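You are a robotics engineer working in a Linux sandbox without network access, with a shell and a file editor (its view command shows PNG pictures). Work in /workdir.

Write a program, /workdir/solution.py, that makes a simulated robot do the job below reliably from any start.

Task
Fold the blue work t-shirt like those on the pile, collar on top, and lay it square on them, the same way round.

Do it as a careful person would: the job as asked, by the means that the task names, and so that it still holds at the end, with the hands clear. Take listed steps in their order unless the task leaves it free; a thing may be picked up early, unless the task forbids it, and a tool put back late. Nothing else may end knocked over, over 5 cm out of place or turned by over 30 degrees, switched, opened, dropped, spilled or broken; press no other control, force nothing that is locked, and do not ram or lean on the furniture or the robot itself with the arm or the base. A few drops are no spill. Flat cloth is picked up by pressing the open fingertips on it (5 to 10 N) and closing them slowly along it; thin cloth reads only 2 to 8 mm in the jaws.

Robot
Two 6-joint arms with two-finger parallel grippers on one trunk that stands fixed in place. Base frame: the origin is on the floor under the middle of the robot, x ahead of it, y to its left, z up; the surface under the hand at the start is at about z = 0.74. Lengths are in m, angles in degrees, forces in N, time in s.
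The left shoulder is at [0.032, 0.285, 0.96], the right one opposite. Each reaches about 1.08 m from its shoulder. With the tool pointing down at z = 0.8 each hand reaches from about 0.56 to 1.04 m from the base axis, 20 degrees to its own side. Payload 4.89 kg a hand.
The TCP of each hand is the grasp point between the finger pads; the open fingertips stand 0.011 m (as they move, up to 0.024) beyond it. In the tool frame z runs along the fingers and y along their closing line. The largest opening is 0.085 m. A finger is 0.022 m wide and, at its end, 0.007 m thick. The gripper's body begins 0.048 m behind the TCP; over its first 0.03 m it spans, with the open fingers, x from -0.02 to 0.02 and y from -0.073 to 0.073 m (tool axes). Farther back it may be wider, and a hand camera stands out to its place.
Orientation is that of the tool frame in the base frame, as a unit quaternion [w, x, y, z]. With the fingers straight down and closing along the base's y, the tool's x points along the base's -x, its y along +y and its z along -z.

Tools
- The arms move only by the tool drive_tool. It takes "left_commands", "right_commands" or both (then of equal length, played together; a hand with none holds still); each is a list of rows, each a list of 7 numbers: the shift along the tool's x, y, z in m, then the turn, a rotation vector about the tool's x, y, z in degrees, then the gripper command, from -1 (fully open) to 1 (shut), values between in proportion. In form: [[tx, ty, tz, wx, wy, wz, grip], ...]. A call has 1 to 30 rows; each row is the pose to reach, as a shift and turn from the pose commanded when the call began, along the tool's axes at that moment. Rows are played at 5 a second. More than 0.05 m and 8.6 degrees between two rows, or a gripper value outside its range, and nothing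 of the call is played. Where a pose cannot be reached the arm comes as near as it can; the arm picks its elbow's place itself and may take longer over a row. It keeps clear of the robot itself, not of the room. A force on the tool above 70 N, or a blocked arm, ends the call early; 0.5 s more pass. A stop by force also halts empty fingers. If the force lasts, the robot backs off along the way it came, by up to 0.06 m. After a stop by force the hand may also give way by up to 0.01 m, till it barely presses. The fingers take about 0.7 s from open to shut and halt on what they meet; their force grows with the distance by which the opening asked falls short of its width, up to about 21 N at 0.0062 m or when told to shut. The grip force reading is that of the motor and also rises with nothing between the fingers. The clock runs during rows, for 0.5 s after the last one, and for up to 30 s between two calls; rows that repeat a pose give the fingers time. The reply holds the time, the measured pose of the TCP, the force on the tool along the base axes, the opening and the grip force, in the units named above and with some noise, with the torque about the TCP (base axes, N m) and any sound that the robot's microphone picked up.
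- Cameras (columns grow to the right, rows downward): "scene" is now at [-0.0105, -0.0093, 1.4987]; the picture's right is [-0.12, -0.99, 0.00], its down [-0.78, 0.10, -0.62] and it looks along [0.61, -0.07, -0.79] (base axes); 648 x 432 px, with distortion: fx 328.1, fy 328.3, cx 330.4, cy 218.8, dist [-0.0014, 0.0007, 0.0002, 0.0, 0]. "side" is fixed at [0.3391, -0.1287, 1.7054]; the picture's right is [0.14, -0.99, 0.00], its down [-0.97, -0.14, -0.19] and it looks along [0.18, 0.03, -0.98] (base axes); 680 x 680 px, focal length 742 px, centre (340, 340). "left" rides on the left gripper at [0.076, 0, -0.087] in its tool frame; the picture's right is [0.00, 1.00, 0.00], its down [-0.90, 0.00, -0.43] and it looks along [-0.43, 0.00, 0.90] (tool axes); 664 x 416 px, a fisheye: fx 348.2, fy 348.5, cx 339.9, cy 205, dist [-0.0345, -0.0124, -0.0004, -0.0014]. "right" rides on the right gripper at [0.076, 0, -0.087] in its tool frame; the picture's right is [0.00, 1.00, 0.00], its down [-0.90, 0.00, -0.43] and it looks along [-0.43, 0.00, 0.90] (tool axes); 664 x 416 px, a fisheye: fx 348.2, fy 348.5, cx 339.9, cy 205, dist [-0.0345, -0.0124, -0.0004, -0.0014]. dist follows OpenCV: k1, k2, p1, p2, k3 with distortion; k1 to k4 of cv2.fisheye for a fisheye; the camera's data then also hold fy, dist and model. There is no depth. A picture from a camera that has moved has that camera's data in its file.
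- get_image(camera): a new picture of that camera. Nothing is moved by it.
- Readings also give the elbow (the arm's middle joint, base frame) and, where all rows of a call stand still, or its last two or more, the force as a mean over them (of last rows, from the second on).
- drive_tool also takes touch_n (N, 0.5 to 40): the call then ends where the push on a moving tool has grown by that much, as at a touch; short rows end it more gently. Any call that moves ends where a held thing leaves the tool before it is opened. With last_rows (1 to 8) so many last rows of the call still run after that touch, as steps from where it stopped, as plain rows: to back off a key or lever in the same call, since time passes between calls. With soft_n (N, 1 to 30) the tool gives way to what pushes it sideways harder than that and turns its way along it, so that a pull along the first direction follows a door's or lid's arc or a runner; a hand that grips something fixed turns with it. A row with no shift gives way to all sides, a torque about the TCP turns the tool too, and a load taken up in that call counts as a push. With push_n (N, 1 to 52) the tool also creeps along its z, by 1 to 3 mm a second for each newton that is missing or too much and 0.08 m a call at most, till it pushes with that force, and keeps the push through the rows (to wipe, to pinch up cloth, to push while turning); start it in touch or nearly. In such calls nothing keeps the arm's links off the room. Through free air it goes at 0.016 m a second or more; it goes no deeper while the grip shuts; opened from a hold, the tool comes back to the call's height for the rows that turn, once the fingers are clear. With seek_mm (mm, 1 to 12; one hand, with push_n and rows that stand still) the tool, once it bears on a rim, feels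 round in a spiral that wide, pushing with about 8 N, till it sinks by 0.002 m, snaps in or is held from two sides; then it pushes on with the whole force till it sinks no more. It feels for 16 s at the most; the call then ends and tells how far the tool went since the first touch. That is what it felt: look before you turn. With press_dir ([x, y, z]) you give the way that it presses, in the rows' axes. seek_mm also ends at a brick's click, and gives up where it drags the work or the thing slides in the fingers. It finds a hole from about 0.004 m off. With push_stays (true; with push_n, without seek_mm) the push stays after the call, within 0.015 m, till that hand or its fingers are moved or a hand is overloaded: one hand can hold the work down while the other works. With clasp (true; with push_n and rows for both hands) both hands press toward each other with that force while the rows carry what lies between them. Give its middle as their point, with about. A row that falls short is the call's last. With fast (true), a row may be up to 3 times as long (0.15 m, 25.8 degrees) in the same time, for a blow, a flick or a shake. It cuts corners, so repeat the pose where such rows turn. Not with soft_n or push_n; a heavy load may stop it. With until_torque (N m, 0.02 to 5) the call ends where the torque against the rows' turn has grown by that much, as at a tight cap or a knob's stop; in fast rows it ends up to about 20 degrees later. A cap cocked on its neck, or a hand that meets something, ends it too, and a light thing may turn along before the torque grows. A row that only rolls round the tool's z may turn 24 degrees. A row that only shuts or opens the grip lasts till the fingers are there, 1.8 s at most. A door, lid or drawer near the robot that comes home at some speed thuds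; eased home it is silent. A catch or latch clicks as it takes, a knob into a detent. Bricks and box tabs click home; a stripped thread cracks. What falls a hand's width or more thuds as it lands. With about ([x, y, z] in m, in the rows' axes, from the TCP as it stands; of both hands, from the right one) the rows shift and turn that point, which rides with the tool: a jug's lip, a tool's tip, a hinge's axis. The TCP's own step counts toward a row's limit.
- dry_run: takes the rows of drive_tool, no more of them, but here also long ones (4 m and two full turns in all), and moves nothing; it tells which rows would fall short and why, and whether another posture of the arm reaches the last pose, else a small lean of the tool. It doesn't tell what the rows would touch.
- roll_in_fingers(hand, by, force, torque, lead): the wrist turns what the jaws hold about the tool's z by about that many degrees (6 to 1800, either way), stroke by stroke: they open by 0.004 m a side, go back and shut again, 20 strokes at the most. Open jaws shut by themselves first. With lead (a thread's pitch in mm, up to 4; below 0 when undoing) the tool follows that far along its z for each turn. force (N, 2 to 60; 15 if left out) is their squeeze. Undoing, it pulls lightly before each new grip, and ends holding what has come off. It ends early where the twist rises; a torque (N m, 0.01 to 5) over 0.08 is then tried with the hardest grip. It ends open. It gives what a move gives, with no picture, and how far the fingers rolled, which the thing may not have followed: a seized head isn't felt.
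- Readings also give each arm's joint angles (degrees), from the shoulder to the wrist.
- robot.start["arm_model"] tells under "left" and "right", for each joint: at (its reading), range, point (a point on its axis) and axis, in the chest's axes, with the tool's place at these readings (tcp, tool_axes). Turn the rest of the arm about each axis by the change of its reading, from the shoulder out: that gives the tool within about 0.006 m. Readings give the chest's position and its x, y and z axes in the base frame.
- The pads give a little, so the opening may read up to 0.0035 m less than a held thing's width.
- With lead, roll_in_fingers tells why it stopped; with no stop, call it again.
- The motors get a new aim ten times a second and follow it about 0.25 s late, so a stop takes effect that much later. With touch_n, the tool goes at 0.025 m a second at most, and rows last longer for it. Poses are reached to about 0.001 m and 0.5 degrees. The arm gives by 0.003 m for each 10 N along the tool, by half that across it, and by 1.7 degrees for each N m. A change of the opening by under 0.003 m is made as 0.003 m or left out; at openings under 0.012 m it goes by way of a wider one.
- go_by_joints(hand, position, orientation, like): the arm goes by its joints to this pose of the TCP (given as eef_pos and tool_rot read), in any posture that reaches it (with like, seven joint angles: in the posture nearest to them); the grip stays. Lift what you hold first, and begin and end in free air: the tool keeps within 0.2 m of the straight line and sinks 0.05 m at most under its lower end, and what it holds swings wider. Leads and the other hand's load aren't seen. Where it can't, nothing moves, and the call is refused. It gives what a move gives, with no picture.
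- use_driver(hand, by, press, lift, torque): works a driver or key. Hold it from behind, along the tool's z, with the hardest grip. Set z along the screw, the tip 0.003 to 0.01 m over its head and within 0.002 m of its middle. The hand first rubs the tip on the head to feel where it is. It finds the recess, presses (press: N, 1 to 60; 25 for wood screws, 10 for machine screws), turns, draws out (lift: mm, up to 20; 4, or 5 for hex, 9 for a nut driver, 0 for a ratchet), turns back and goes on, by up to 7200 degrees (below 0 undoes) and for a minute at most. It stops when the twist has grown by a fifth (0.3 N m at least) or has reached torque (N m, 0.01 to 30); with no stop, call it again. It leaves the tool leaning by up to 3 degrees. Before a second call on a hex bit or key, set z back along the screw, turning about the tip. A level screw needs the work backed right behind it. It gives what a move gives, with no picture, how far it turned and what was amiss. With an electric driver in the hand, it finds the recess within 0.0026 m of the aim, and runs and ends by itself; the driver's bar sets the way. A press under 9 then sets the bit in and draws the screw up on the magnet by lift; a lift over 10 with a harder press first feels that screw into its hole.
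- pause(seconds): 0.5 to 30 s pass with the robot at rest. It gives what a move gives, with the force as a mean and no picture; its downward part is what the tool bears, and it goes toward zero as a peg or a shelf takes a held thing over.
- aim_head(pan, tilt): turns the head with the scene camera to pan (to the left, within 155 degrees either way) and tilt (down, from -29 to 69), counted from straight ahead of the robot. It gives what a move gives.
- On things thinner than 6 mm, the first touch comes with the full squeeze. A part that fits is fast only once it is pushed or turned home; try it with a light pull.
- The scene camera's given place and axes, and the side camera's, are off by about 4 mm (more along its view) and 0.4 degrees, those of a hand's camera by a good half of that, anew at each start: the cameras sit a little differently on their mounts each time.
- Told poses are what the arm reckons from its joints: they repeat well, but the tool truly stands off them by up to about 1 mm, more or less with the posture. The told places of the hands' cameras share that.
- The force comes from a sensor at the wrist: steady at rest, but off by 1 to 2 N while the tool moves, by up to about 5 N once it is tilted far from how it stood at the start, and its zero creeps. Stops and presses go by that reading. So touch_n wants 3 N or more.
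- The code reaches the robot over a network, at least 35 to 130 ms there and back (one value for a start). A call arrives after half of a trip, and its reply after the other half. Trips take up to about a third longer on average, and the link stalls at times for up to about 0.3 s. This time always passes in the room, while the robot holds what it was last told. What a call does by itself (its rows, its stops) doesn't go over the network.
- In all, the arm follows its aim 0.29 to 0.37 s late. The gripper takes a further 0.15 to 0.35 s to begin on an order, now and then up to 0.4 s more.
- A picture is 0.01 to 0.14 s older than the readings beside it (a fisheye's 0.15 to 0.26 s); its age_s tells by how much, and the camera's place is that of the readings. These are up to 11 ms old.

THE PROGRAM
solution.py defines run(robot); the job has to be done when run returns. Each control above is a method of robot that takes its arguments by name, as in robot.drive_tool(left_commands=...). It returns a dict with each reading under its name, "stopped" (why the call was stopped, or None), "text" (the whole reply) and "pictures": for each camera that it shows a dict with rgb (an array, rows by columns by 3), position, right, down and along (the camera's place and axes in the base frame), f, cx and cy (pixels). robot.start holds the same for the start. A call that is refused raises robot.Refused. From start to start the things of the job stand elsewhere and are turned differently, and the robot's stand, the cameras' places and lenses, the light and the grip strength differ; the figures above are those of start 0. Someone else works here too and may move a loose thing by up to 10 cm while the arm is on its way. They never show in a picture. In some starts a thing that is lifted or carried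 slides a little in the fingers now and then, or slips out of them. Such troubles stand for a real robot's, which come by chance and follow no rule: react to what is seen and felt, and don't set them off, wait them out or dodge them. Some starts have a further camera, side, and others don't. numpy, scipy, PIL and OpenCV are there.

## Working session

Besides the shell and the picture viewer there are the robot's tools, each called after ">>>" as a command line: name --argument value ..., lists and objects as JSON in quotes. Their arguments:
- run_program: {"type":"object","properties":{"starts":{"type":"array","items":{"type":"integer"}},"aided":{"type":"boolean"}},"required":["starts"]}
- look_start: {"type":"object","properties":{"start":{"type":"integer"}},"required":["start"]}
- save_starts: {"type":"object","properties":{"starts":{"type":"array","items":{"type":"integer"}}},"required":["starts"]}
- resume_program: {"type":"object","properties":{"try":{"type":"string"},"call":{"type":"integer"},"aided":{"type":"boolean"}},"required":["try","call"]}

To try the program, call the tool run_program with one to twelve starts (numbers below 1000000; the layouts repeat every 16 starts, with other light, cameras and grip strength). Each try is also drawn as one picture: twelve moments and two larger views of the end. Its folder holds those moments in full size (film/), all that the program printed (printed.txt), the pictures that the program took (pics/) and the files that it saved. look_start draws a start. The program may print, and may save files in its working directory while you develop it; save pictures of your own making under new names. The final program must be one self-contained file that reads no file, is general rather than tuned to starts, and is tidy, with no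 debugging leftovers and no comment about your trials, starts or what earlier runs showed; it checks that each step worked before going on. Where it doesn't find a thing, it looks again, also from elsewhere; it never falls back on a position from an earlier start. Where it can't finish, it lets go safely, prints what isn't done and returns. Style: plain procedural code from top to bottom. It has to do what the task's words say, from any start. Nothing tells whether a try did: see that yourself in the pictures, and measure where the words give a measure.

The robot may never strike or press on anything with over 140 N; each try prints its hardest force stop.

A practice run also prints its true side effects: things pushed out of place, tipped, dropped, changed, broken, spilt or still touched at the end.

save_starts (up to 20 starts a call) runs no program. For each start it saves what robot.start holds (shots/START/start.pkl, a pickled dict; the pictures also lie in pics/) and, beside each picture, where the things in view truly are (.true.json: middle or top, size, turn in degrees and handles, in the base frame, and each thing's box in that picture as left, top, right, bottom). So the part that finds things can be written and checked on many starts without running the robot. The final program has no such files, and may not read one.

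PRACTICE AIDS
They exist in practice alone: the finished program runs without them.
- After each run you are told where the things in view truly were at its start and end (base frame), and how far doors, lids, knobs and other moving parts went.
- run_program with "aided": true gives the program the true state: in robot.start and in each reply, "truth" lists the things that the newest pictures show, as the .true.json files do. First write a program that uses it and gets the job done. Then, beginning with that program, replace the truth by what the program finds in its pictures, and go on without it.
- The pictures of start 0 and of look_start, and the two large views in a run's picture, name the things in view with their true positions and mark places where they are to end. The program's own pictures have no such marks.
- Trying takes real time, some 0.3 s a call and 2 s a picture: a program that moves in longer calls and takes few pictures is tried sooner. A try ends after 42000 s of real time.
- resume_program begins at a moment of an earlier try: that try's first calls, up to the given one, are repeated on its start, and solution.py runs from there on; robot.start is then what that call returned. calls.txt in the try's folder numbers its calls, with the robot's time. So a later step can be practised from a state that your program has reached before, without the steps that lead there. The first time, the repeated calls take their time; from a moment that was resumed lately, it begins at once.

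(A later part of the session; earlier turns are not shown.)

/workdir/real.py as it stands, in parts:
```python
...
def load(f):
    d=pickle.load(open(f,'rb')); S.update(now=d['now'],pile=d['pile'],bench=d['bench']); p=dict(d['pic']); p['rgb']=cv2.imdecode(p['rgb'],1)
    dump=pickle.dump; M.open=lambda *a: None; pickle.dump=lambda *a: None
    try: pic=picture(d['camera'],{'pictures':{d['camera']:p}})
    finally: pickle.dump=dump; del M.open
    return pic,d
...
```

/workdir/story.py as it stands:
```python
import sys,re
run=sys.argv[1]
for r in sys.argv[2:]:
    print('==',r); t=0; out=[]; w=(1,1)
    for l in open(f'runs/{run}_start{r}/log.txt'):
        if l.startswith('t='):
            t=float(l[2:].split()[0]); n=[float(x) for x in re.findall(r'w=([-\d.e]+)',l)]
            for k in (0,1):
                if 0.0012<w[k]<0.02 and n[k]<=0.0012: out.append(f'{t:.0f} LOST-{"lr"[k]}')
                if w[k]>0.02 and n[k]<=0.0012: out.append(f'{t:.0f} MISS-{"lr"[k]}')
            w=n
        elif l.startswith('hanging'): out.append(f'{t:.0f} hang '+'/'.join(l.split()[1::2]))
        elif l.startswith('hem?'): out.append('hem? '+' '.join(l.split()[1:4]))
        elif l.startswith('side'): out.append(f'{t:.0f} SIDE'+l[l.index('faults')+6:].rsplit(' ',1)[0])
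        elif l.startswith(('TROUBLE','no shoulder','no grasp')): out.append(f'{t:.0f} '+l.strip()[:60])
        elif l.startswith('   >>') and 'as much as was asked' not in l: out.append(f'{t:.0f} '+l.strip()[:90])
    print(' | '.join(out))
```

```bash
cd /workdir && export OMP_NUM_THREADS=1 OPENBLAS_NUM_THREADS=1 && python3 story.py 031 48 49 51 52 53 55 56 57 58 60 62 63 2>&1 | cut -c1-900
```

```text
== 48
21 hang 0.704/0.0 | 46 hang 0.472/0.716 | hem? 0.329 0.002 0.01 | 67 hang 0.504/0.708 | hem? 0.462 0.003 0.015 | 88 hang 0.628/0.476 | 112 hang 0.516/0.653 | 126 SIDE [0.297, -0.497, 0.342, 0.004, 0.64] face True | 138 hang 0.56/0.644 | 148 SIDE [0.158, -1.06, 1.503, 0.013, 0.52] face False | 164 hang 0.832/0.0 | 183 hang 0.36/0.803 | 205 hang 0.56/0.544 | hem? 0.464 0.002 0.031 | 227 hang 0.656/0.46 | 252 hang 0.5/0.647 | 267 SIDE [1.154, -0.861, 0.536, -0.171, 0.44] face True | 280 hang 0.508/0.614 | 291 SIDE [0.0, -0.297, 0.142, 0.44, 1.08] face False | 302 hang 0.496/0.67 | 314 SIDE [0.109, -0.46, 1.373, 0.167, 0.64] face True | 326 hang 0.5/0.639 | 336 SIDE [0.0, -0.352, 1.235, 0.128, 0.68] face False | 350 hang 0.472/0.648 | 362 SIDE [0.0, -0.488, 1.429, 0.414, 0.76] face True | 374 hang 0.512/0.632 | 384 SIDE [0.0, -0.963, 1.689, -0.051, 0.92] face False | 398 hang 0.764/0.0 | 417
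== 49
21 hang 0.704/0.0 | 40 hang 0.464/0.73 | hem? 0.335 0.002 0.016 | 73 hang 0.612/0.0 | 93 hang 0.448/0.617 | 115 hang 0.452/0.642 | 137 hang 0.588/0.584 | 159 hang 0.504/0.725 | hem? 0.34 0.002 0.013 | 192 hang 0.84/0.0 | 211 hang 0.484/0.838 | hem? 0.388 0.011 0.047 | 232 hang 0.632/0.586 | 254 hang 0.584/0.657 | hem? 0.361 0.002 0.014 | 275 hang 0.608/0.469 | hem? 0.359 0.012 0.043 | 301 hang 0.484/0.632 | 315 SIDE [1.311, -1.412, 0.903, -0.422, 2.08] face True | 328 hang 0.512/0.611 | 342 SIDE [0.0, -0.444, 0.289, 0.318, 0.76] face False | 353 hang 0.512/0.664 | 364 SIDE [0.0, -0.029, 0.447, 0.078, 0.36] face True | 377 hang 0.456/0.651 | 387 SIDE [0.0, 0.023, 0.655, -0.019, 0.32] face False
== 51
25 hang 0.54/0.0 | 45 hang 0.324/0.569 | 66 hang 0.568/0.42 | hem? 0.408 0.02 0.085 | 87 hang 0.464/0.697 | hem? 0.322 0.004 0.027 | 110 hang 0.6/0.602 | 131 hang 0.5/0.704 | hem? 0.461 0.004 0.015 | 152 hang 0.612/0.475 | 176 hang 0.5/0.649 | 191 SIDE [0.437, -0.497, 0.607, -0.135, 0.28] face True | 202 hang 0.456/0.621 | 213 SIDE [0.0, -0.305, 0.319, 0.258, 1.32] face False | 224 hang 0.496/0.662 | 236 SIDE [0.0, -0.262, 1.05, 0.366, 1.24] face True | 249 hang 0.496/0.648 | 261 SIDE [0.0, 0.309, 1.024, 0.13, 0.48] face False | 272 hang 0.472/0.67 | 284 SIDE [0.25, -0.006, 0.803, 0.1, 0.96] face True | 295 hang 0.444/0.647 | 306 SIDE [0.0, 0.397, 0.714, 0.174, 0.8] face False | 306 no grasp {'left': (array([0.552 , 0.4555]), array([0.9995382 | 306 TROUBLE the near side could not be taken | 327 hang 0.776/0.0 | 347 hang 0.38/0.784 | 369 hang 0.576/0.537 | hem? 0.447 0.004 0.018 | 392 han
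== 52
22 hang 0.56/0.0 | 42 hang 0.396/0.579 | 62 hang 0.644/0.456 | hem? 0.443 0.006 0.025 | 84 hang 0.628/0.455 | 107 hang 0.48/0.64 | 121 SIDE [0.0, -1.008, 0.403, 0.198, 1.04] face False | 133 hang 0.528/0.638 | 144 SIDE [0.0, -0.372, 0.556, 0.234, 1.32] face True | 154 >> stopped in row 3 (right hand): the held thing left the tool; the commanded pose is now  | 157 LOST-r | 162 hang 0.752/0.0 | 181 hang 0.376/0.711 | 202 hang 0.48/0.58 | 224 hang 0.608/0.538 | hem? 0.4 0.003 0.022 | 245 hang 0.632/0.404 | 269 hang 0.496/0.636 | 286 SIDE [0.0, -0.874, 0.085, 0.095, 0.68] face False | 297 hang 0.524/0.641 | 308 SIDE [0.0, -0.665, 0.44, 0.045, 1.56] face True | 319 hang 0.448/0.659 | 330 SIDE [0.0, -0.063, 0.574, 0.134, 3.48] face False | 341 hang 0.492/0.662 | 352 SIDE [0.278, -0.62, 0.578, 0.142, 0.4] face True | 364 hang 0.444/0.654 | 374 SIDE [0.059, 0.017, 0.624, 0.012, 0.24] face False 
== 53
17 >> stopped in row 4 (right hand): the held thing left the tool; the commanded pose is now  | 18 MISS-r | 44 hang 0.712/0.0 | 63 hang 0.436/0.685 | 85 hang 0.528/0.639 | hem? 0.459 0.003 0.015 | 106 hang 0.64/0.469 | hem? 0.459 0.012 0.071 | 129 hang 0.492/0.616 | 144 SIDE [0.0, -0.659, 0.307, 0.202, 1.6] face False | 155 hang 0.528/0.658 | 166 SIDE [0.0, -0.427, 0.48, 0.382, 1.28] face True | 178 hang 0.464/0.658 | 188 SIDE [0.0, -0.07, 0.519, 0.164, 0.36] face False | 298 TROUBLE the collar does not lie over that of the shirt below | 347 hang 0.828/0.0 | 365 hang 0.404/0.742 | 383 hang 0.66/0.0 | 403 hang 0.388/0.661 | 426 hang 0.436/0.747 | 442 TROUBLE the shirt could not be opened up
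== 55
25 hang 0.608/0.0 | 43 hang 0.452/0.59 | 64 hang 0.556/0.564 | hem? 0.468 0.003 0.017 | 84 hang 0.608/0.462 | 108 hang 0.512/0.628 | 124 SIDE [0.0, -1.08, 0.299, 0.051, 0.72] face False | 136 hang 0.524/0.646 | 148 SIDE [0.0, -0.784, 0.676, 0.107, 0.76] face True | 160 hang 0.448/0.652 | 170 SIDE [0.0, 0.005, 0.504, 0.177, 0.4] face False | 213 no grasp {'left': (array([ 0.74309041, -0.29568603]), array( | 305 TROUBLE the collar does not lie open on top | 385 hang 0.332/0.0 | 406 hang 0.36/0.42 | 420 TROUBLE the shirt could not be opened up | 422 >> stops so far: 1, the hardest at 82 N / stopped in row 1 (right hand): the force on the  | 423 >> stops so far: 1, the hardest at 82 N | 429 >> stops so far: 1, the hardest at 82 N | 431 >> stops so far: 1, the hardest at 82 N | 432 >> stops so far: 1, the hardest at 82 N | 435 >> stops so far: 1, the hardest at 82 N
== 56
21 hang 0.82/0.0 | 40 hang 0.384/0.785 | 55 TROUBLE a place is out of reach | 80 >> right hand out of reach, approached as far as the arm can: row 7 (row 7: the arm would  | 97 hang 0.512/0.0 | 110 TROUBLE a place is out of reach | 127 >> right hand out of reach, approached as far as the arm can: row 2 (row 2: the arm would  | 142 hang 0.636/0.0 | 155 TROUBLE a place is out of reach | 169 >> right hand out of reach, approached as far as the arm can: row 8 (row 8: the arm would  | 171 >> right hand out of reach, approached as far as the arm can: row 2 (row 2: the arm would  | 185 hang 0.648/0.0 | 198 TROUBLE a place is out of reach | 211 >> right hand out of reach, approached as far as the arm can: row 8 (row 8: the arm would  | 214 >> right hand out of reach, approached as far as the arm can: row 2 (row 2: the arm would  | 233 hang 0.656/0.0 | 246 TROUBLE a place is out of reach | 278 ha
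== 57
21 hang 0.748/0.0 | 39 hang 0.336/0.721 | 60 hang 0.62/0.486 | 81 hang 0.556/0.649 | hem? 0.328 0.004 0.021 | 103 hang 0.528/0.646 | hem? 0.334 0.003 0.015 | 125 hang 0.516/0.708 | hem? 0.457 0.003 0.022 | 147 hang 0.632/0.482 | 170 hang 0.524/0.619 | 183 SIDE [0.0, -0.36, 0.072, 0.098, 0.68] face False | 194 hang 0.524/0.663 | 206 SIDE [0.0, -0.259, 0.542, 0.131, 0.4] face True | 217 hang 0.448/0.654 | 227 SIDE [0.24, -0.059, 0.749, 0.087, 0.36] face False | 343 TROUBLE the collar does not lie open on top | 374 >> stopped in row 3 (right hand): the held thing left the tool; the commanded pose is now  | 408 hang 0.728/0.0 | 425 hang 0.424/0.68 | 440 TROUBLE the shirt could not be opened up
== 58
20 hang 0.532/0.0 | 39 hang 0.348/0.56 | 60 hang 0.576/0.457 | hem? 0.328 0.011 0.041 | 83 hang 0.584/0.428 | hem? 0.401 0.012 0.053 | 105 hang 0.552/0.613 | 120 SIDE [0.0, -2.193, 0.65, 1.239, 3.56] face False | 131 hang 0.524/0.628 | 142 SIDE [0.0, -2.059, 0.283, 0.652, 2.36] face True | 152 hang 0.452/0.616 | 164 SIDE [0.0, -0.573, 0.338, 0.815, 3.56] face False | 175 hang 0.492/0.655 | 186 SIDE [0.0, -1.428, 0.795, 0.364, 1.32] face True | 198 hang 0.468/0.622 | 209 SIDE [0.0, -0.225, 0.611, 0.822, 2.84] face False | 219 hang 0.476/0.655 | 231 SIDE [0.0, -0.978, 1.144, 0.287, 0.88] face True | 244 hang 0.732/0.0 | 264 hang 0.368/0.732 | 286 hang 0.52/0.55 | 309 hang 0.552/0.543 | hem? 0.399 0.002 0.024 | 330 hang 0.612/0.437 | hem? 0.474 0.016 0.084 | 336 no shoulder [0.475, 0.138] [0.516, 0.061] | 352 hang 0.392/0.686 | 374 hang 0.572/0.445 | hem? 0.408 0.012 0.058 | 396 hang 0.576/
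== 60
22 hang 0.744/0.0 | 41 hang 0.34/0.714 | 63 hang 0.592/0.469 | 84 hang 0.512/0.682 | hem? 0.326 0.003 0.021 | 107 hang 0.552/0.632 | hem? 0.332 0.002 0.013 | 128 hang 0.516/0.736 | hem? 0.456 0.004 0.02 | 152 hang 0.6/0.478 | 175 hang 0.508/0.614 | 190 SIDE [0.0, -0.524, 0.115, 0.171, 2.0] face False | 203 hang 0.516/0.648 | 216 SIDE [0.0, -0.231, 0.564, -0.046, 0.28] face True | 227 hang 0.46/0.654 | 237 SIDE [0.133, 0.031, 0.53, -0.105, 0.4] face False | 348 TROUBLE the collar does not lie over that of the shirt below | 380 >> stopped in row 3 (right hand): the held thing left the tool; the commanded pose is now  | 402 hang 0.66/0.0 | 419 hang 0.388/0.686 | 435 TROUBLE the shirt could not be opened up
== 62
20 hang 0.7/0.0 | 38 hang 0.404/0.692 | 58 hang 0.556/0.543 | hem? 0.368 0.014 0.045 | 80 hang 0.636/0.552 | 102 hang 0.428/0.794 | 122 hang 0.528/0.702 | hem? 0.466 0.003 0.011 | 142 hang 0.604/0.473 | 165 hang 0.524/0.634 | 179 SIDE [0.0, -0.095, 0.204, 0.097, 0.96] face False | 190 hang 0.524/0.659 | 201 SIDE [0.015, 0.033, 0.469, 0.032, 0.6] face True | 212 hang 0.472/0.657 | 222 SIDE [0.0, 0.192, 0.521, 0.019, 0.28] face False | 330 TROUBLE the collar does not lie over that of the shirt below | 360 >> stopped in row 3 (right hand): the held thing left the tool; the commanded pose is now  | 383 hang 0.456/0.0 | 406 hang 0.404/0.47 | 421 TROUBLE the shirt could not be opened up
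== 63
20 hang 0.664/0.0 | 40 hang 0.248/0.7 | 61 hang 0.608/0.556 | 85 hang 0.4/0.822 | 106 hang 0.496/0.726 | hem? 0.466 0.002 0.01 | 127 hang 0.628/0.479 | hem? 0.501 0.014 0.091 | 151 hang 0.524/0.615 | 166 SIDE [0.0, -0.248, 0.112, 0.284, 0.76] face False | 177 hang 0.532/0.664 | 188 SIDE [0.0, -0.253, 0.526, 0.247, 0.8] face True | 202 hang 0.48/0.655 | 212 SIDE [0.0, 0.114, 0.702, 0.114, 0.48] face False
```

```bash
cd /workdir && for k in 49 52 53 55 57 60 62 63; do echo == $k; grep -E "^(strip \[|halves|pile seen|pile goal|top view|collar|packet|last grip|strokes|sweep|shoulders|TROUBLE)" runs/031_start$k/log.txt | cut -c1-220; done; cat final.py
```

```text
== 49
sweep 0.04 left [-0.5   0.02 -0.87] [-0.5   0.02 -0.87] right [-0.5   0.03 -0.87] [-0.5   0.03 -0.87]
strip [0.64, 0.72, -92.265] length 0.678 width 0.285
halves [0.135, 0.14, 0.142, 0.144, 0.145]
pile seen [0.471, -0.242, 18.512] 0.268 [([0.465, -0.241, 0.769], 19.0), ([0.476, -0.234, 0.749], 16.0)]
pile goal [0.471, -0.242, 18.512]
top view [-0.136, -0.188] [0.14, 0.156] 980 [0.004, -0.08] -0.211
shoulders [0.728, 0.362] [0.491, 0.369] guess [0.624, 0.331]
shoulders [0.726, 0.363] [0.496, 0.368] guess [0.61, 0.365]
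last grip [0.606, 0.231] 0.239 0.228 0.133
packet hang 0.228 [0.244, 0.244, 0.242, 0.24, 0.238, 0.232, 0.23, 0.226, 0.22]
sweep 0.035 left [-0.03 -0.19 -0.98] [-0.03 -0.19 -0.98] right [-0.08 -0.02 -1.  ] [-0.08 -0.02 -1.  ]
strokes -0.022 left [ 0.  0. -1.] -251 right [ 0.  0. -1.] -251
top view [-0.144, -0.19] [0.15, 0.174] 799 [0.005, -0.076] 0.826
collar [-0.011, 0.186] 0.6836866
== 52
sweep 0.04 left [-0.5   0.03 -0.87] [-0.5   0.03 -0.87] right [-0.49  0.03 -0.87] [-0.49  0.03 -0.87]
strip [0.705, 0.627, -91.703] length 0.68 width 0.28
halves [0.132, 0.137, 0.14, 0.142, 0.143]
pile seen [0.825, -0.408, 16.183] 0.27 [([0.82, -0.407, 0.769], 16.0), ([0.832, -0.398, 0.749], 14.0)]
pile goal [0.825, -0.278, 22.0]
pile seen [0.809, -0.289, 27.467] 0.264 [([0.803, -0.286, 0.769], 27.0), ([0.813, -0.292, 0.749], 24.0)]
top view [-0.134, -0.188] [0.14, 0.154] 1073 [0.004, -0.081] 0.058
shoulders [0.808, 0.332] [0.58, 0.345] guess [0.696, 0.311]
shoulders [0.809, 0.332] [0.583, 0.344] guess [0.694, 0.338]
last grip [0.692, 0.203] 0.225 0.231 0.13
packet hang 0.231 [0.234, 0.236, 0.232, 0.232, 0.228, 0.228, 0.224, 0.22, 0.216]
sweep 0.035 left [ 0.16 -0.12 -0.98] [ 0.31 -0.04 -0.95] right [-0.15  0.12 -0.98] [ 0.    0.2  -0.98]
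strokes -0.018 left [ 0.19 -0.37 -0.91] -243 right [ 0.16 -0.3  -0.94] -243
top view [-0.146, -0.19] [0.142, 0.184] 654 [0.018, -0.033] 7.072
collar [-0.022, 0.213] 0.5133255
TROUBLE the collar does not lie over that of the shirt below
pile seen [0.834, -0.411, 20.352] 0.302 [([0.827, -0.403, 0.769], 20.0), ([0.836, -0.392, 0.749], 18.0)]
== 53
sweep 0.04 left [-0.51  0.03 -0.86] [-0.51  0.03 -0.86] right [-0.5   0.03 -0.86] [-0.5   0.03 -0.86]
strip [0.64, 0.446, -91.991] length 0.683 width 0.282
halves [0.132, 0.138, 0.141, 0.143, 0.144]
pile seen [0.543, -0.48, -5.474] 0.266 [([0.538, -0.479, 0.769], -5.0), ([0.554, -0.482, 0.749], -8.0)]
pile goal [0.543, -0.44, -0.674]
pile seen [0.544, -0.443, -0.46] 0.262 [([0.538, -0.441, 0.769], 0.0), ([0.555, -0.443, 0.749], -3.0)]
top view [-0.134, -0.19] [0.138, 0.152] 995 [0.004, -0.083] 0.08
shoulders [0.756, 0.324] [0.521, 0.34] guess [0.635, 0.31]
shoulders [0.754, 0.325] [0.523, 0.343] guess [0.638, 0.332]
last grip [0.635, 0.2] 0.232 0.231 0.131
packet hang 0.231 [0.242, 0.24, 0.24, 0.24, 0.238, 0.24, 0.234, 0.234, 0.228]
sweep 0.035 left [-0.09 -0.17 -0.98] [ 0.08 -0.17 -0.98] right [-0.09  0.   -1.  ] [-0.09  0.   -1.  ]
strokes -0.019 left [-0.   -0.5  -0.87] 90 right [ 0.  0. -1.] 90
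top view [-0.146, -0.19] [0.146, 0.18] 576 [0.031, -0.043] 8.406
collar [-0.031, 0.201] 0.559872
TROUBLE the collar does not lie over that of the shirt below
pile seen [0.543, -0.471, -3.947] 0.266 [([0.539, -0.473, 0.769], -4.0), ([0.556, -0.473, 0.749], -6.0)]
TROUBLE the shirt could not be opened up
== 55
sweep 0.04 left [-0.5   0.01 -0.87] [-0.5   0.01 -0.87] right [-0.49  0.01 -0.87] [-0.49  0.01 -0.87]
strip [0.635, 0.385, -90.392] length 0.68 width 0.277
halves [0.129, 0.135, 0.139, 0.141, 0.144]
pile seen [0.566, -0.879, -17.2] 0.268 [([0.562, -0.878, 0.769], -17.0), ([0.576, -0.87, 0.749], -20.0)]
pile goal [0.566, -0.479, 5.0]
pile seen [0.566, -0.478, 7.794] 0.258 [([0.562, -0.478, 0.769], 8.0), ([0.577, -0.472, 0.749], 5.0)]
top view [-0.136, -0.188] [0.138, 0.152] 1032 [0.002, -0.082] 0.631
shoulders [0.748, 0.343] [0.526, 0.355] guess [0.634, 0.312]
shoulders [0.745, 0.344] [0.527, 0.357] guess [0.637, 0.349]
last grip [0.636, 0.216] 0.219 0.231 0.129
packet hang 0.231 [0.228, 0.226, 0.224, 0.22, 0.214, 0.212, 0.212, 0.208, 0.206]
sweep 0.035 left [-0.02 -0.35 -0.94] [-0.02 -0.35 -0.94] right [-0.08 -0.01 -1.  ] [-0.08 -0.01 -1.  ]
strokes -0.018 left [ 0.07 -0.5  -0.87] -262 right [ 0.  0. -1.] -262
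top view [-0.142, -0.19] [0.152, 0.184] 528 [0.044, 0.034] -7.489
collar [-0.003, 0.25] 0.42807755
TROUBLE the collar does not lie open on top
pile seen [0.579, -0.835, -15.023] 0.293 [([0.571, -0.85, 0.769], -16.0), ([0.6, -0.815, 0.749], -16.0)]
pile seen [0.566, -0.887, -16.957] 0.294 [([0.559, -0.899, 0.769], -17.0), ([0.588, -0.864, 0.749], -17.0)]
TROUBLE the shirt could not be opened up
== 57
sweep 0.04 left [-0.5   0.03 -0.86] [-0.5   0.03 -0.86] right [-0.49  0.02 -0.87] [-0.49  0.02 -0.87]
strip [0.638, 0.461, -91.717] length 0.676 width 0.292
halves [0.139, 0.141, 0.146, 0.148, 0.149]
pile seen [0.608, -0.571, -14.298] 0.269 [([0.607, -0.564, 0.769], -14.0), ([0.622, -0.558, 0.749], -17.0)]
pile goal [0.608, -0.411, 4.902]
pile seen [0.608, -0.415, 6.203] 0.265 [([0.604, -0.412, 0.769], 6.0), ([0.62, -0.406, 0.749], 3.0)]
top view [-0.136, -0.186] [0.138, 0.156] 1032 [0.002, -0.08] 0.311
shoulders [0.756, 0.341] [0.503, 0.335] guess [0.634, 0.307]
shoulders [0.758, 0.339] [0.504, 0.335] guess [0.63, 0.338]
last grip [0.627, 0.203] 0.243 0.227 0.134
packet hang 0.227 [0.238, 0.236, 0.236, 0.234, 0.234, 0.232, 0.228, 0.224, 0.222]
sweep 0.035 left [-0.06 -0.19 -0.98] [ 0.11 -0.17 -0.98] right [-0.08 -0.01 -1.  ] [-0.08 -0.01 -1.  ]
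strokes -0.023 left [ 0.05 -0.42 -0.91] -264 right [ 0.  0. -1.] -264
top view [-0.156, -0.188] [0.136, 0.15] 822 [-0.004, -0.065] 1.743
collar [0.001, 0.233] 0.44100732
TROUBLE the collar does not lie open on top
pile seen [0.615, -0.565, -9.028] 0.278 [([0.612, -0.565, 0.769], -9.0), ([0.632, -0.554, 0.749], -10.0)]
TROUBLE the shirt could not be opened up
== 60
sweep 0.04 left [-0.5   0.02 -0.87] [-0.5   0.02 -0.87] right [-0.5   0.02 -0.87] [-0.5   0.02 -0.87]
strip [0.645, 0.537, -92.142] length 0.673 width 0.286
halves [0.129, 0.137, 0.143, 0.147, 0.148]
pile seen [0.749, -0.479, 13.071] 0.268 [([0.744, -0.481, 0.769], 13.0), ([0.756, -0.468, 0.749], 10.0)]
pile goal [0.749, -0.379, 22.0]
pile seen [0.735, -0.386, 26.138] 0.262 [([0.73, -0.387, 0.769], 26.0), ([0.741, -0.394, 0.749], 23.0)]
top view [-0.136, -0.188] [0.14, 0.154] 1023 [0.004, -0.081] -0.07
shoulders [0.755, 0.335] [0.512, 0.347] guess [0.636, 0.307]
shoulders [0.749, 0.339] [0.512, 0.346] guess [0.633, 0.341]
last grip [0.626, 0.208] 0.243 0.225 0.134
packet hang 0.225 [0.222, 0.23, 0.232, 0.24, 0.242, 0.24, 0.234, 0.228, 0.218]
sweep 0.035 left [ 0.16 -0.12 -0.98] [ 0.31 -0.05 -0.95] right [-0.07 -0.03 -1.  ] [-0.07 -0.03 -1.  ]
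strokes -0.023 left [ 0.19 -0.38 -0.91] -244 right [ 0.  0. -1.] -244
top view [-0.14, -0.19] [0.154, 0.178] 798 [0.013, -0.05] 4.361
collar [-0.033, 0.224] 0.45086482
TROUBLE the collar does not lie over that of the shirt below
pile seen [0.754, -0.471, 16.719] 0.274 [([0.75, -0.476, 0.769], 17.0), ([0.761, -0.461, 0.749], 15.0)]
TROUBLE the shirt could not be opened up
== 62
sweep 0.04 left [-0.5   0.01 -0.87] [-0.5   0.01 -0.87] right [-0.5   0.02 -0.87] [-0.5   0.02 -0.87]
strip [0.64, 0.49, -91.85] length 0.681 width 0.282
halves [0.137, 0.138, 0.141, 0.144, 0.146]
pile seen [0.731, -0.582, 16.321] 0.267 [([0.727, -0.581, 0.769], 17.0), ([0.739, -0.573, 0.749], 14.0)]
pile goal [0.731, -0.422, 22.0]
pile seen [0.713, -0.431, 27.465] 0.261 [([0.708, -0.43, 0.769], 28.0), ([0.718, -0.436, 0.749], 25.0)]
top view [-0.134, -0.188] [0.138, 0.15] 1012 [0.002, -0.082] 0.209
shoulders [0.753, 0.318] [0.521, 0.322] guess [0.634, 0.31]
shoulders [0.752, 0.316] [0.522, 0.327] guess [0.637, 0.32]
last grip [0.633, 0.186] 0.228 0.231 0.131
packet hang 0.231 [0.236, 0.238, 0.242, 0.246, 0.248, 0.248, 0.248, 0.248, 0.246]
sweep 0.035 left [ 0.11 -0.33 -0.94] [ 0.11 -0.33 -0.94] right [-0.07 -0.03 -1.  ] [-0.07 -0.03 -1.  ]
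strokes -0.018 left [ 0.23 -0.44 -0.87] -243 right [ 0.  0. -1.] -243
top view [-0.138, -0.19] [0.146, 0.174] 700 [0.017, -0.045] -5.225
collar [-0.006, 0.213] 0.5949973
TROUBLE the collar does not lie over that of the shirt below
pile seen [0.737, -0.573, 19.863] 0.275 [([0.735, -0.576, 0.769], 20.0), ([0.744, -0.56, 0.749], 18.0)]
TROUBLE the shirt could not be opened up
== 63
sweep 0.04 left [-0.5   0.03 -0.87] [-0.5   0.03 -0.87] right [-0.49  0.03 -0.87] [-0.49  0.03 -0.87]
strip [0.638, 0.57, -91.825] length 0.685 width 0.29
halves [0.14, 0.142, 0.145, 0.146, 0.147]
pile seen [0.573, -0.374, 12.541] 0.27 [([0.574, -0.375, 0.769], 13.0), ([0.587, -0.362, 0.749], 10.0)]
pile goal [0.573, -0.374, 12.541]
top view [-0.136, -0.186] [0.14, 0.158] 1040 [0.001, -0.08] -0.168
shoulders [0.763, 0.351] [0.506, 0.351] guess [0.629, 0.307]
shoulders [0.761, 0.351] [0.508, 0.352] guess [0.634, 0.351]
last grip [0.631, 0.217] 0.244 0.231 0.135
packet hang 0.231 [0.24, 0.242, 0.246, 0.244, 0.248, 0.246, 0.246, 0.242, 0.24]
sweep 0.035 left [-0.04 -0.19 -0.98] [-0.04 -0.19 -0.98] right [-0.08 -0.02 -1.  ] [-0.08 -0.02 -1.  ]
strokes -0.021 left [ 0.02 -0.09 -1.  ] -257 right [ 0.  0. -1.] -257
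top view [-0.144, -0.188] [0.152, 0.174] 717 [0.009, -0.07] -3.763
collar [0.012, 0.18] 0.46167085
import pickle,glob,sys,numpy as np
run=sys.argv[1]
for k in sys.argv[2:]:
    for g in sorted(glob.glob(f'runs/{run}_start{k}/p*.pkl'))[::-1]:
        d=pickle.load(open(g,'rb'))
        if d['piletruth']: break
    t=d['truth']; (c,y)=d['piletruth'][0]
    a=np.array([np.cos(np.radians(y)),np.sin(np.radians(y))]); l=np.array([-a[1],a[0]])
    loc=lambda p: np.round(1000*np.array([(np.array(p[:2])-c[:2])@l,(np.array(p[:2])-c[:2])@a])).astype(int).tolist()
    C=sorted([loc(p) for p in t['corners']],key=lambda p:(p[1]>0,p[0]))
    print(k,'corners',C,'neck',loc(t['neck']),'H',*[loc(p) for p in t['own_corners'][:2]],'S',*[loc(p) for p in t['own_corners'][2:]],'c',loc(t['centre']),'top %.3f'%(t['top_z']-c[2]-0.01),t['lies_open'])
```

```bash
cd /workdir && cat zoom.py seq.py | head -40; for k in 49 52 53 55 57 60 62 63; do ls runs/031_start$k | grep -E "^d.*(pile|collar|stroke|swept|down|hang|open)" | tr '\n' ' '; echo; done
```

```text
import sys,glob,cv2,numpy as np
from scipy import ndimage
C=int(sys.argv[1]); W=1800//C; ims=[]
for spec in sys.argv[2:]:
    r,k,ns=spec.split(':')
    for n in ns.split(','):
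      for f in sorted(glob.glob(f'runs/{r}_start{k}/d{int(n):03d}*' if n.isdigit() else f'runs/{r}_start{k}/d*{n}.png'))[-1:]:
        im=cv2.imread(f); t=np.log(cv2.GaussianBlur(im[...,::-1].astype('f4'),(0,0),1)+4); b,g=t[...,2]-t[...,1],t[...,1]-t[...,0]
        m=ndimage.binary_opening((b-0.6*g>0.08)&(b>0.11),iterations=2); l,c=ndimage.label(m)
        if c:
            ys,xs=np.nonzero(l==np.bincount(l.ravel())[1:].argmax()+1); s=max(np.ptp(xs),np.ptp(ys))*1.25; cx,cy=(xs.min()+xs.max())/2,(ys.min()+ys.max())/2
        else: s,cx,cy=400,300,200
        im=cv2.warpAffine(im,np.array([[W/s,0,W/2-cx*W/s],[0,W/s,W/2-cy*W/s]]),(W,W),flags=cv2.INTER_CUBIC)
        im=(255*(im/255.)**0.6).astype('u1'); cv2.putText(im,f'{r} {k} '+f.split('/')[-1][:-4],(5,18),0,0.55,(0,0,255),1); ims.append(im)
while len(ims)%C: ims.append(ims[0]*0)
cv2.imwrite('v/m0.png',np.vstack([np.hstack(ims[i:i+C]) for i in range(0,len(ims),C)]))
import sys,glob,cv2,numpy as np
d='runs/'+sys.argv[1]; C=int(sys.argv[2]); ims=[]
for n in sys.argv[3:]:
    f=glob.glob(f'{d}/d{int(n):03d}*')[0]; im=cv2.imread(f)
    if 'side' in f:
        c=ndc=None
        b=im.astype(float); m=(b[...,0]>1.25*b[...,1]+5)&(b[...,0]>1.3*b[...,2])
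        im=im
    im=(255*(im/255.)**0.6).astype('u1'); W=1800//C; im=cv2.resize(im,(W,W*416//664),interpolation=cv2.INTER_AREA)
    cv2.putText(im,f.split('/')[-1][:-4],(5,20),0,0.6,(0,0,255),1); ims.append(im)
while len(ims)%C: ims.append(ims[0]*0)
cv2.imwrite('v/m0.png',np.vstack([np.hstack(ims[i:i+C]) for i in range(0,len(ims),C)]))
d009_collar.png d017_pile.png d022_left_open.png d023_right_open.png d024_hang.png d025_left_down.png d026_right_down.png d027_head_down.png d028_side_down.png d029_left_swept.png d030_right_swept.png d031_left_stroke.png d032_right_stroke.png d033_left_stroke.png d034_right_stroke.png d035_left_stroke.png d036_right_stroke.png d037_pile.png d038_collar.png 
d003_collar.png d009_collar.png d018_pile.png d023_left_open.png d024_right_open.png d025_hang.png d026_left_down.png d027_right_down.png d028_head_down.png d029_side_down.png d030_left_swept.png d031_right_swept.png d032_left_stroke.png d033_right_stroke.png d034_left_stroke.png d035_right_stroke.png d036_left_stroke.png d037_right_stroke.png d038_pile.png d039_collar.png 
d003_collar.png d010_pile.png d015_left_open.png d016_right_open.png d017_hang.png d018_left_down.png d019_right_down.png d020_head_down.png d021_side_down.png d022_left_swept.png d023_right_swept.png d024_left_stroke.png d025_right_stroke.png d026_left_stroke.png d027_right_stroke.png d028_left_stroke.png d029_right_stroke.png d030_pile.png d031_collar.png 
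d003_collar.png d010_pile.png d015_left_open.png d016_right_open.png d017_hang.png d018_left_down.png d019_right_down.png d020_head_down.png d021_side_down.png d022_left_swept.png d023_right_swept.png d024_left_stroke.png d025_right_stroke.png d026_left_stroke.png d027_right_stroke.png d028_left_stroke.png d029_right_stroke.png d030_pile.png d031_collar.png 
d006_collar.png d013_pile.png d018_left_open.png d019_right_open.png d020_hang.png d021_left_down.png d022_right_down.png d023_head_down.png d024_side_down.png d025_left_swept.png d026_right_swept.png d027_left_stroke.png d028_right_stroke.png d029_left_stroke.png d030_right_stroke.png d031_left_stroke.png d032_right_stroke.png d033_pile.png d034_collar.png 
d006_collar.png d013_pile.png d018_left_open.png d019_right_open.png d020_hang.png d021_left_down.png d022_right_down.png d023_head_down.png d024_side_down.png d025_left_swept.png d026_right_swept.png d027_left_stroke.png d028_right_stroke.png d029_left_stroke.png d030_right_stroke.png d031_left_stroke.png d032_right_stroke.png d033_pile.png d034_collar.png 
d006_collar.png d013_pile.png d018_left_open.png d019_right_open.png d020_hang.png d021_left_down.png d022_right_down.png d023_head_down.png d024_side_down.png d025_left_swept.png d026_right_swept.png d027_left_stroke.png d028_right_stroke.png d029_left_stroke.png d030_right_stroke.png d031_left_stroke.png d032_right_stroke.png d033_pile.png d034_collar.png 
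d005_collar.png d012_pile.png d017_left_open.png d018_right_open.png d019_hang.png d020_left_down.png d021_right_down.png d022_head_down.png d023_side_down.png d024_left_swept.png d025_right_swept.png d026_left_stroke.png d027_right_stroke.png d028_left_stroke.png d029_right_stroke.png d030_left_stroke.png d031_right_stroke.png d032_pile.png d033_collar.png 
```

```bash
cd /workdir && python3 zoom.py 4 031:49:pile 031:52:pile 031:53:pile 031:55:pile 031:57:pile 031:60:pile 031:62:pile 031:63:pile
```

```text
(no output)
```

View /workdir/v/m0.png

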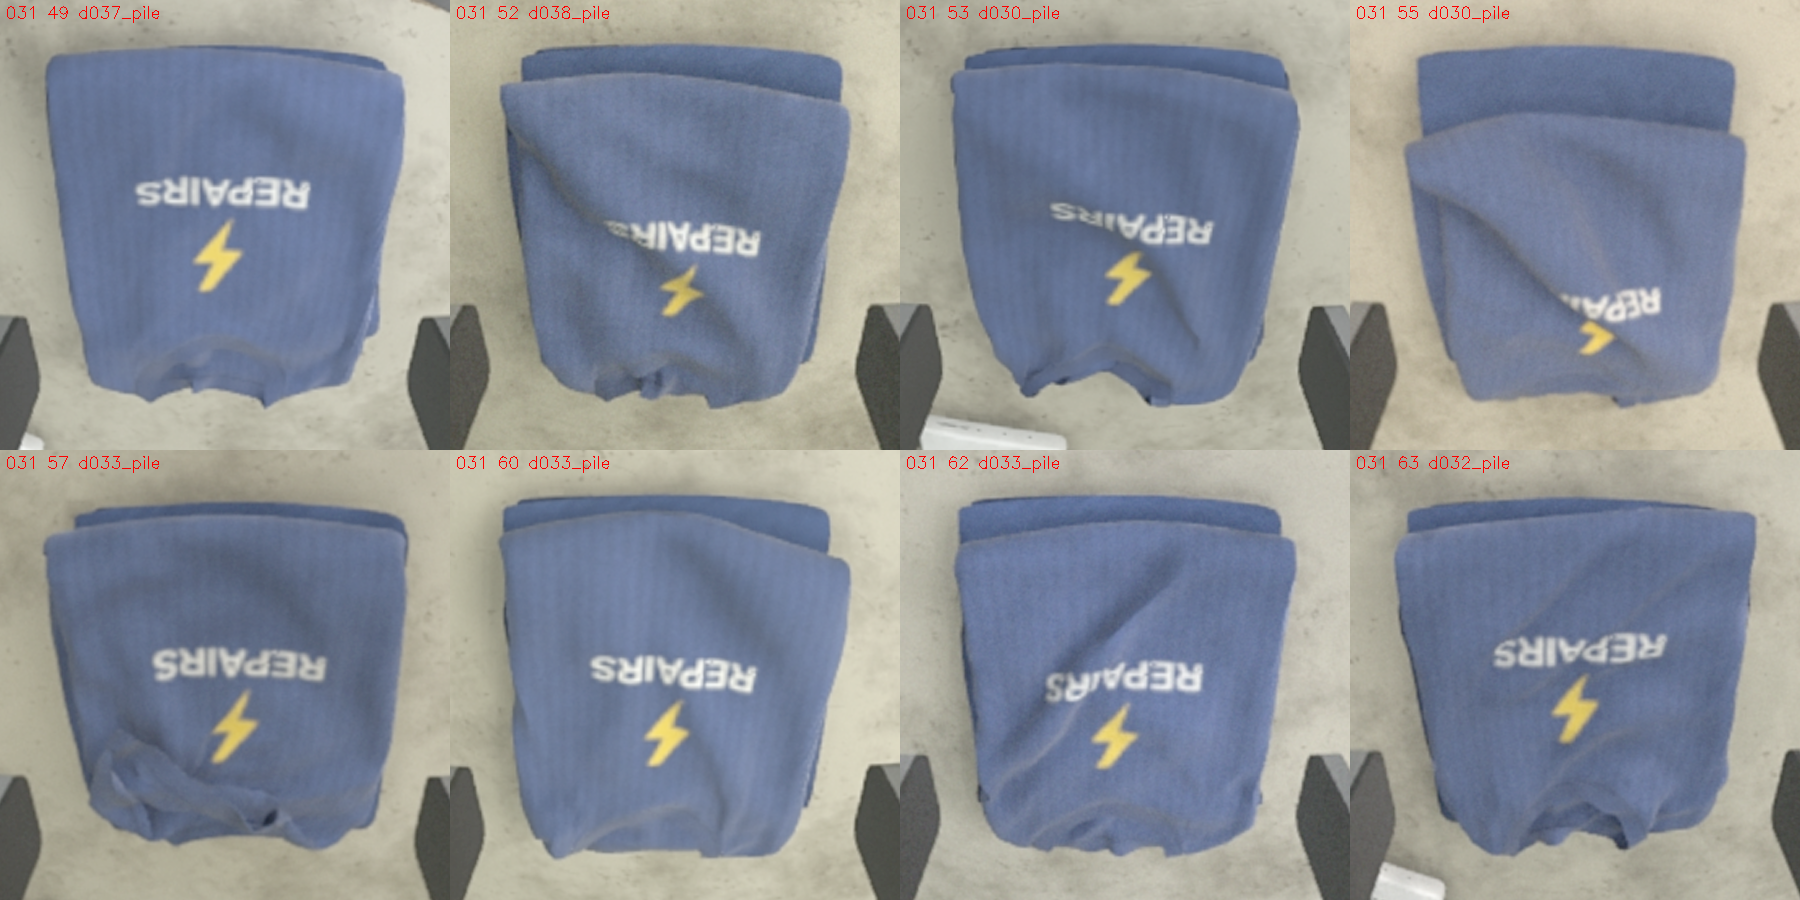

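```bash
cd /workdir && cat > track.py <<'E'
import pickle,glob,sys,numpy as np,re
run=sys.argv[1]
for k in sys.argv[2:]:
    L=open(f'runs/{run}_start{k}/log.txt').read().split('\n')
    i0=[i for i,l in enumerate(L) if l.startswith('packet')][0]
    pics=[]
    for l in L[i0:]:
        if l.startswith('   pic'): pics.append(int(l.split()[1]))
        if l.startswith('collar'): break
    print('==',k); last=None
    for n in pics:
        d=pickle.load(open(glob.glob(f'runs/{run}_start{k}/p{n:03d}*.pkl')[0],'rb'))
        if not d['piletruth'] or d['camera']!='right': continue
        t=d['truth']; (c,y)=d['piletruth'][0]
        a=np.array([np.cos(np.radians(y)),np.sin(np.radians(y))]); l=np.array([-a[1],a[0]])
        loc=lambda p: np.round(1000*np.array([(np.array(p[:2])-c[:2])@l,(np.array(p[:2])-c[:2])@a]+([p[2]-0.779] if len(p)>2 else []))).astype(int).tolist()
        C=sorted([loc(p[:2]) for p in t['corners']],key=lambda p:(p[1]>0,p[0]))
        print(n,'box',*C,'neck',loc(t['neck']),'H',*[loc(p) for p in t['own_corners'][:2]],'S',*[loc(p) for p in t['own_corners'][2:]],'top %.3f'%(t['top_z']-c[2]-0.01),np.round(c[:2],3),y)
E
python3 track.py 031 49 52 53 55 57 60 62 63
```

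```text
== 49
92 box [-136, -182] [140, -166] [-141, 51] [142, 60] neck [-22, -13, 24] H [48, 72, 48] [-78, 55, 67] S [52, 21, 7] [-60, 41, 21] top 0.072 [ 0.465 -0.241] 19.0
95 box [-136, -181] [139, -165] [-135, 112] [147, 93] neck [-32, -2, 21] H [44, 93, 7] [-80, 100, 28] S [52, 22, 8] [-59, 46, 18] top 0.052 [ 0.465 -0.241] 19.0
97 box [-136, -181] [139, -165] [-138, 127] [149, 93] neck [-31, 69, 27] H [44, 93, 7] [-79, 104, 18] S [52, 22, 8] [-59, 45, 21] top 0.066 [ 0.465 -0.241] 19.0
99 box [-137, -180] [139, -164] [-140, 156] [125, 157] neck [-28, 161, 11] H [44, 92, 7] [-77, 105, 13] S [52, 22, 8] [-58, 47, 22] top 0.044 [ 0.465 -0.241] 19.0
101 box [-137, -180] [139, -164] [-142, 155] [128, 157] neck [-28, 161, 11] H [45, 93, 7] [-77, 106, 10] S [52, 22, 8] [-59, 47, 21] top 0.044 [ 0.465 -0.241] 19.0
102 box [-137, -180] [139, -164] [-142, 155] [128, 157] neck [-28, 161, 11] H [45, 93, 7] [-77, 106, 10] S [52, 22, 8] [-59, 47, 21] top 0.044 [ 0.465 -0.241] 19.0
103 box [-137, -180] [139, -164] [-142, 155] [128, 157] neck [-28, 161, 11] H [45, 93, 7] [-77, 106, 10] S [52, 22, 8] [-59, 47, 21] top 0.044 [ 0.465 -0.241] 19.0
== 52
91 box [-153, -174] [127, -162] [-142, 57] [133, 50] neck [-25, -16, 28] H [38, 81, 39] [-71, 62, 55] S [44, 26, 8] [-58, 49, 24] top 0.065 [ 0.803 -0.286] 27.0
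94 box [-152, -172] [130, -160] [-133, 118] [118, 104] neck [-32, 3, 24] H [33, 102, 7] [-68, 101, 18] S [44, 29, 9] [-56, 61, 17] top 0.063 [ 0.803 -0.286] 27.0
96 box [-150, -168] [130, -153] [-132, 122] [118, 112] neck [-46, 52, 24] H [33, 103, 6] [-67, 101, 12] S [45, 31, 9] [-57, 62, 20] top 0.076 [ 0.803 -0.286] 27.0
98 box [-150, -168] [130, -153] [-114, 174] [109, 171] neck [-29, 168, 21] H [33, 103, 6] [-69, 102, 12] S [45, 31, 9] [-58, 63, 21] top 0.042 [ 0.803 -0.286] 27.0
100 box [-144, -159] [134, -135] [-118, 173] [110, 177] neck [-36, 171, 21] H [32, 104, 6] [-69, 103, 13] S [45, 33, 10] [-58, 65, 21] top 0.051 [ 0.803 -0.286] 27.0
101 box [-144, -159] [134, -135] [-118, 173] [110, 177] neck [-36, 171, 21] H [32, 104, 6] [-69, 103, 13] S [45, 33, 10] [-58, 65, 21] top 0.051 [ 0.803 -0.286] 27.0
102 box [-144, -159] [134, -135] [-118, 173] [110, 177] neck [-36, 171, 21] H [32, 104, 6] [-69, 103, 13] S [45, 33, 10] [-58, 65, 21] top 0.051 [ 0.803 -0.286] 27.0
== 53
62 box [-138, -175] [137, -164] [-144, 55] [141, 54] neck [-22, -16, 30] H [50, 63, 71] [-79, 45, 67] S [47, 4, 9] [-58, 38, 10] top 0.072 [ 0.538 -0.441] 0.0
65 box [-138, -175] [137, -164] [-135, 104] [131, 128] neck [-26, -3, 20] H [44, 117, 10] [-74, 97, 40] S [47, 7, 9] [-58, 41, 11] top 0.059 [ 0.538 -0.441] 0.0
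67 box [-138, -173] [136, -160] [-135, 108] [131, 128] neck [-33, 30, 19] H [43, 117, 7] [-69, 110, 23] S [47, 7, 9] [-58, 43, 11] top 0.071 [ 0.538 -0.441] 0.0
69 box [-138, -172] [136, -160] [-120, 148] [112, 158] neck [-44, 130, 16] H [44, 117, 4] [-68, 113, 11] S [47, 7, 9] [-57, 44, 14] top 0.056 [ 0.538 -0.441] 0.0
71 box [-134, -169] [138, -145] [-115, 162] [109, 180] neck [-43, 133, 2] H [43, 123, 5] [-69, 114, 8] S [47, 12, 10] [-57, 49, 12] top 0.046 [ 0.538 -0.441] 0.0
72 box [-134, -169] [138, -145] [-115, 162] [109, 180] neck [-43, 133, 2] H [43, 123, 5] [-69, 114, 8] S [47, 12, 10] [-57, 49, 12] top 0.046 [ 0.538 -0.441] 0.0
73 box [-134, -169] [138, -145] [-115, 162] [109, 180] neck [-43, 133, 2] H [43, 123, 5] [-69, 114, 8] S [47, 12, 10] [-57, 49, 12] top 0.046 [ 0.538 -0.441] 0.0
== 55
57 box [-147, -178] [141, -169] [-136, 60] [144, 54] neck [-13, -13, 26] H [42, 96, 44] [-101, 71, 23] S [60, 31, 9] [-48, 29, 17] top 0.067 [ 0.562 -0.478] 8.0
60 box [-148, -176] [141, -169] [-127, 107] [128, 100] neck [-14, 4, 22] H [35, 103, 4] [-82, 106, 14] S [59, 32, 11] [-49, 32, 18] top 0.069 [ 0.562 -0.478] 8.0
62 box [-154, -153] [133, -165] [-115, 144] [134, 112] neck [-23, 70, 37] H [36, 104, 2] [-75, 115, 9] S [60, 34, 12] [-46, 44, 19] top 0.072 [ 0.562 -0.478] 8.0
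64 box [-148, -151] [139, -139] [-98, 195] [115, 185] neck [3, 166, 2] H [36, 104, 2] [-73, 112, 3] S [58, 45, 14] [-45, 49, 20] top 0.044 [ 0.562 -0.478] 8.0
66 box [-135, -121] [139, -109] [-120, 187] [115, 220] neck [-8, 185, 1] H [36, 105, 2] [-76, 120, 5] S [57, 51, 15] [-42, 63, 23] top 0.082 [ 0.562 -0.478] 8.0
67 box [-141, -108] [140, -109] [-113, 192] [135, 201] neck [-15, 199, -18] H [35, 105, 2] [-76, 120, 5] S [57, 51, 13] [-30, 81, 22] top 0.073 [ 0.562 -0.478] 8.0
68 box [-141, -108] [140, -109] [-113, 192] [135, 201] neck [-15, 199, -18] H [35, 105, 2] [-76, 120, 5] S [57, 51, 13] [-30, 81, 22] top 0.073 [ 0.562 -0.478] 8.0
== 57
65 box [-152, -169] [127, -163] [-145, 57] [129, 58] neck [-28, -31, 28] H [49, 73, 39] [-112, 65, 48] S [39, 29, 8] [-51, 46, 30] top 0.065 [ 0.604 -0.412] 6.0
68 box [-153, -166] [127, -163] [-144, 126] [131, 89] neck [-33, -24, 24] H [46, 94, 8] [-105, 117, 11] S [40, 31, 8] [-51, 58, 13] top 0.058 [ 0.604 -0.412] 6.0
70 box [-153, -164] [127, -161] [-144, 126] [128, 98] neck [-33, -1, 24] H [42, 96, 3] [-104, 118, 10] S [39, 34, 8] [-52, 59, 13] top 0.057 [ 0.604 -0.412] 6.0
72 box [-153, -163] [127, -159] [-141, 127] [118, 116] neck [-34, 33, 28] H [42, 97, 3] [-104, 124, 8] S [39, 35, 8] [-53, 63, 14] top 0.052 [ 0.604 -0.412] 6.0
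74 box [-153, -163] [127, -159] [-142, 127] [100, 151] neck [-35, 57, 39] H [42, 97, 2] [-104, 124, 8] S [39, 35, 8] [-53, 63, 13] top 0.055 [ 0.604 -0.412] 6.0
75 box [-153, -163] [127, -159] [-142, 127] [100, 151] neck [-35, 57, 39] H [42, 97, 2] [-104, 124, 8] S [39, 35, 8] [-53, 63, 13] top 0.055 [ 0.604 -0.412] 6.0
76 box [-153, -163] [127, -159] [-142, 127] [100, 151] neck [-35, 57, 39] H [42, 97, 2] [-104, 124, 8] S [39, 35, 8] [-53, 63, 13] top 0.055 [ 0.604 -0.412] 6.0
== 60
64 box [-135, -158] [136, -154] [-135, 52] [142, 53] neck [-14, -26, 25] H [66, 50, 65] [-64, 59, 60] S [59, 42, 12] [-44, 50, 24] top 0.067 [ 0.73  -0.387] 26.0
67 box [-135, -158] [136, -154] [-133, 103] [140, 112] neck [-16, -15, 22] H [62, 106, 7] [-66, 103, 14] S [60, 44, 9] [-44, 58, 13] top 0.052 [ 0.73  -0.387] 26.0
69 box [-134, -158] [137, -153] [-131, 106] [141, 111] neck [-16, 0, 22] H [62, 106, 7] [-65, 103, 15] S [60, 44, 8] [-44, 59, 13] top 0.067 [ 0.73  -0.387] 26.0
71 box [-134, -157] [138, -150] [-142, 107] [106, 151] neck [-22, 54, 77] H [62, 106, 7] [-65, 105, 14] S [48, 55, 5] [-53, 66, 21] top 0.087 [ 0.73  -0.387] 26.0
73 box [-132, -153] [145, -133] [-113, 192] [118, 185] neck [-39, 191, -7] H [61, 109, 7] [-65, 108, 11] S [47, 61, 5] [-53, 73, 14] top 0.042 [ 0.73  -0.387] 26.0
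74 box [-132, -153] [144, -132] [-113, 192] [118, 184] neck [-39, 191, -7] H [61, 109, 7] [-65, 108, 11] S [47, 61, 5] [-53, 73, 14] top 0.042 [ 0.73  -0.387] 26.0
75 box [-132, -153] [144, -132] [-113, 192] [118, 184] neck [-39, 191, -7] H [61, 109, 7] [-65, 108, 11] S [47, 61, 5] [-53, 73, 14] top 0.042 [ 0.73  -0.387] 26.0
== 62
64 box [-128, -172] [139, -164] [-142, 56] [135, 67] neck [-22, -15, 32] H [51, 57, 70] [-80, 48, 64] S [42, 15, 13] [-49, 50, 22] top 0.070 [ 0.708 -0.43 ] 28.0
67 box [-127, -170] [140, -162] [-138, 117] [141, 119] neck [-16, 3, 23] H [47, 125, 15] [-79, 105, 18] S [42, 19, 14] [-48, 61, 12] top 0.059 [ 0.709 -0.43 ] 28.0
69 box [-127, -167] [141, -159] [-138, 117] [141, 119] neck [-32, 43, 24] H [48, 125, 10] [-74, 110, 9] S [42, 20, 14] [-49, 62, 14] top 0.065 [ 0.709 -0.43 ] 28.0
71 box [-133, -143] [140, -152] [-135, 174] [124, 174] neck [-15, 182, 1] H [47, 127, 6] [-77, 111, 11] S [42, 20, 13] [-48, 71, 14] top 0.049 [ 0.709 -0.43 ] 28.0
73 box [-133, -143] [139, -150] [-132, 177] [124, 168] neck [-15, 183, 1] H [47, 127, 6] [-76, 111, 11] S [41, 21, 13] [-48, 72, 14] top 0.040 [ 0.709 -0.43 ] 28.0
74 box [-133, -143] [139, -150] [-132, 177] [124, 168] neck [-15, 183, 1] H [47, 127, 6] [-76, 111, 11] S [41, 21, 13] [-48, 72, 14] top 0.040 [ 0.709 -0.43 ] 28.0
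75 box [-133, -143] [139, -150] [-132, 177] [124, 168] neck [-15, 183, 1] H [47, 127, 6] [-76, 111, 11] S [41, 21, 13] [-48, 72, 14] top 0.040 [ 0.709 -0.43 ] 28.0
== 63
61 box [-129, -178] [158, -174] [-134, 53] [156, 45] neck [-17, -15, 34] H [66, 79, 44] [-95, 64, 62] S [62, 6, 7] [-43, 38, 20] top 0.062 [ 0.574 -0.375] 13.0
64 box [-130, -176] [157, -174] [-125, 108] [140, 100] neck [-21, -10, 22] H [59, 102, 24] [-82, 101, 32] S [62, 7, 8] [-43, 45, 10] top 0.056 [ 0.574 -0.375] 13.0
66 box [-133, -166] [154, -174] [-126, 121] [147, 102] neck [-31, 36, 18] H [54, 104, 17] [-74, 110, 26] S [62, 7, 8] [-41, 49, 10] top 0.077 [ 0.574 -0.375] 13.0
68 box [-136, -157] [148, -174] [-101, 155] [122, 146] neck [-24, 97, 28] H [56, 103, 9] [-68, 120, 5] S [62, 8, 8] [-40, 56, 10] top 0.055 [ 0.574 -0.375] 13.0
70 box [-136, -157] [148, -174] [-105, 157] [133, 145] neck [-10, 154, 18] H [56, 104, 11] [-68, 120, 5] S [62, 8, 8] [-40, 56, 10] top 0.040 [ 0.574 -0.375] 13.0
71 box [-136, -157] [148, -174] [-105, 157] [133, 145] neck [-10, 154, 18] H [56, 104, 11] [-68, 120, 5] S [62, 8, 8] [-40, 56, 10] top 0.040 [ 0.574 -0.375] 13.0
72 box [-136, -157] [148, -174] [-105, 157] [133, 145] neck [-10, 154, 18] H [56, 104, 11] [-68, 120, 5] S [62, 8, 8] [-40, 56, 10] top 0.040 [ 0.574 -0.375] 13.0
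```

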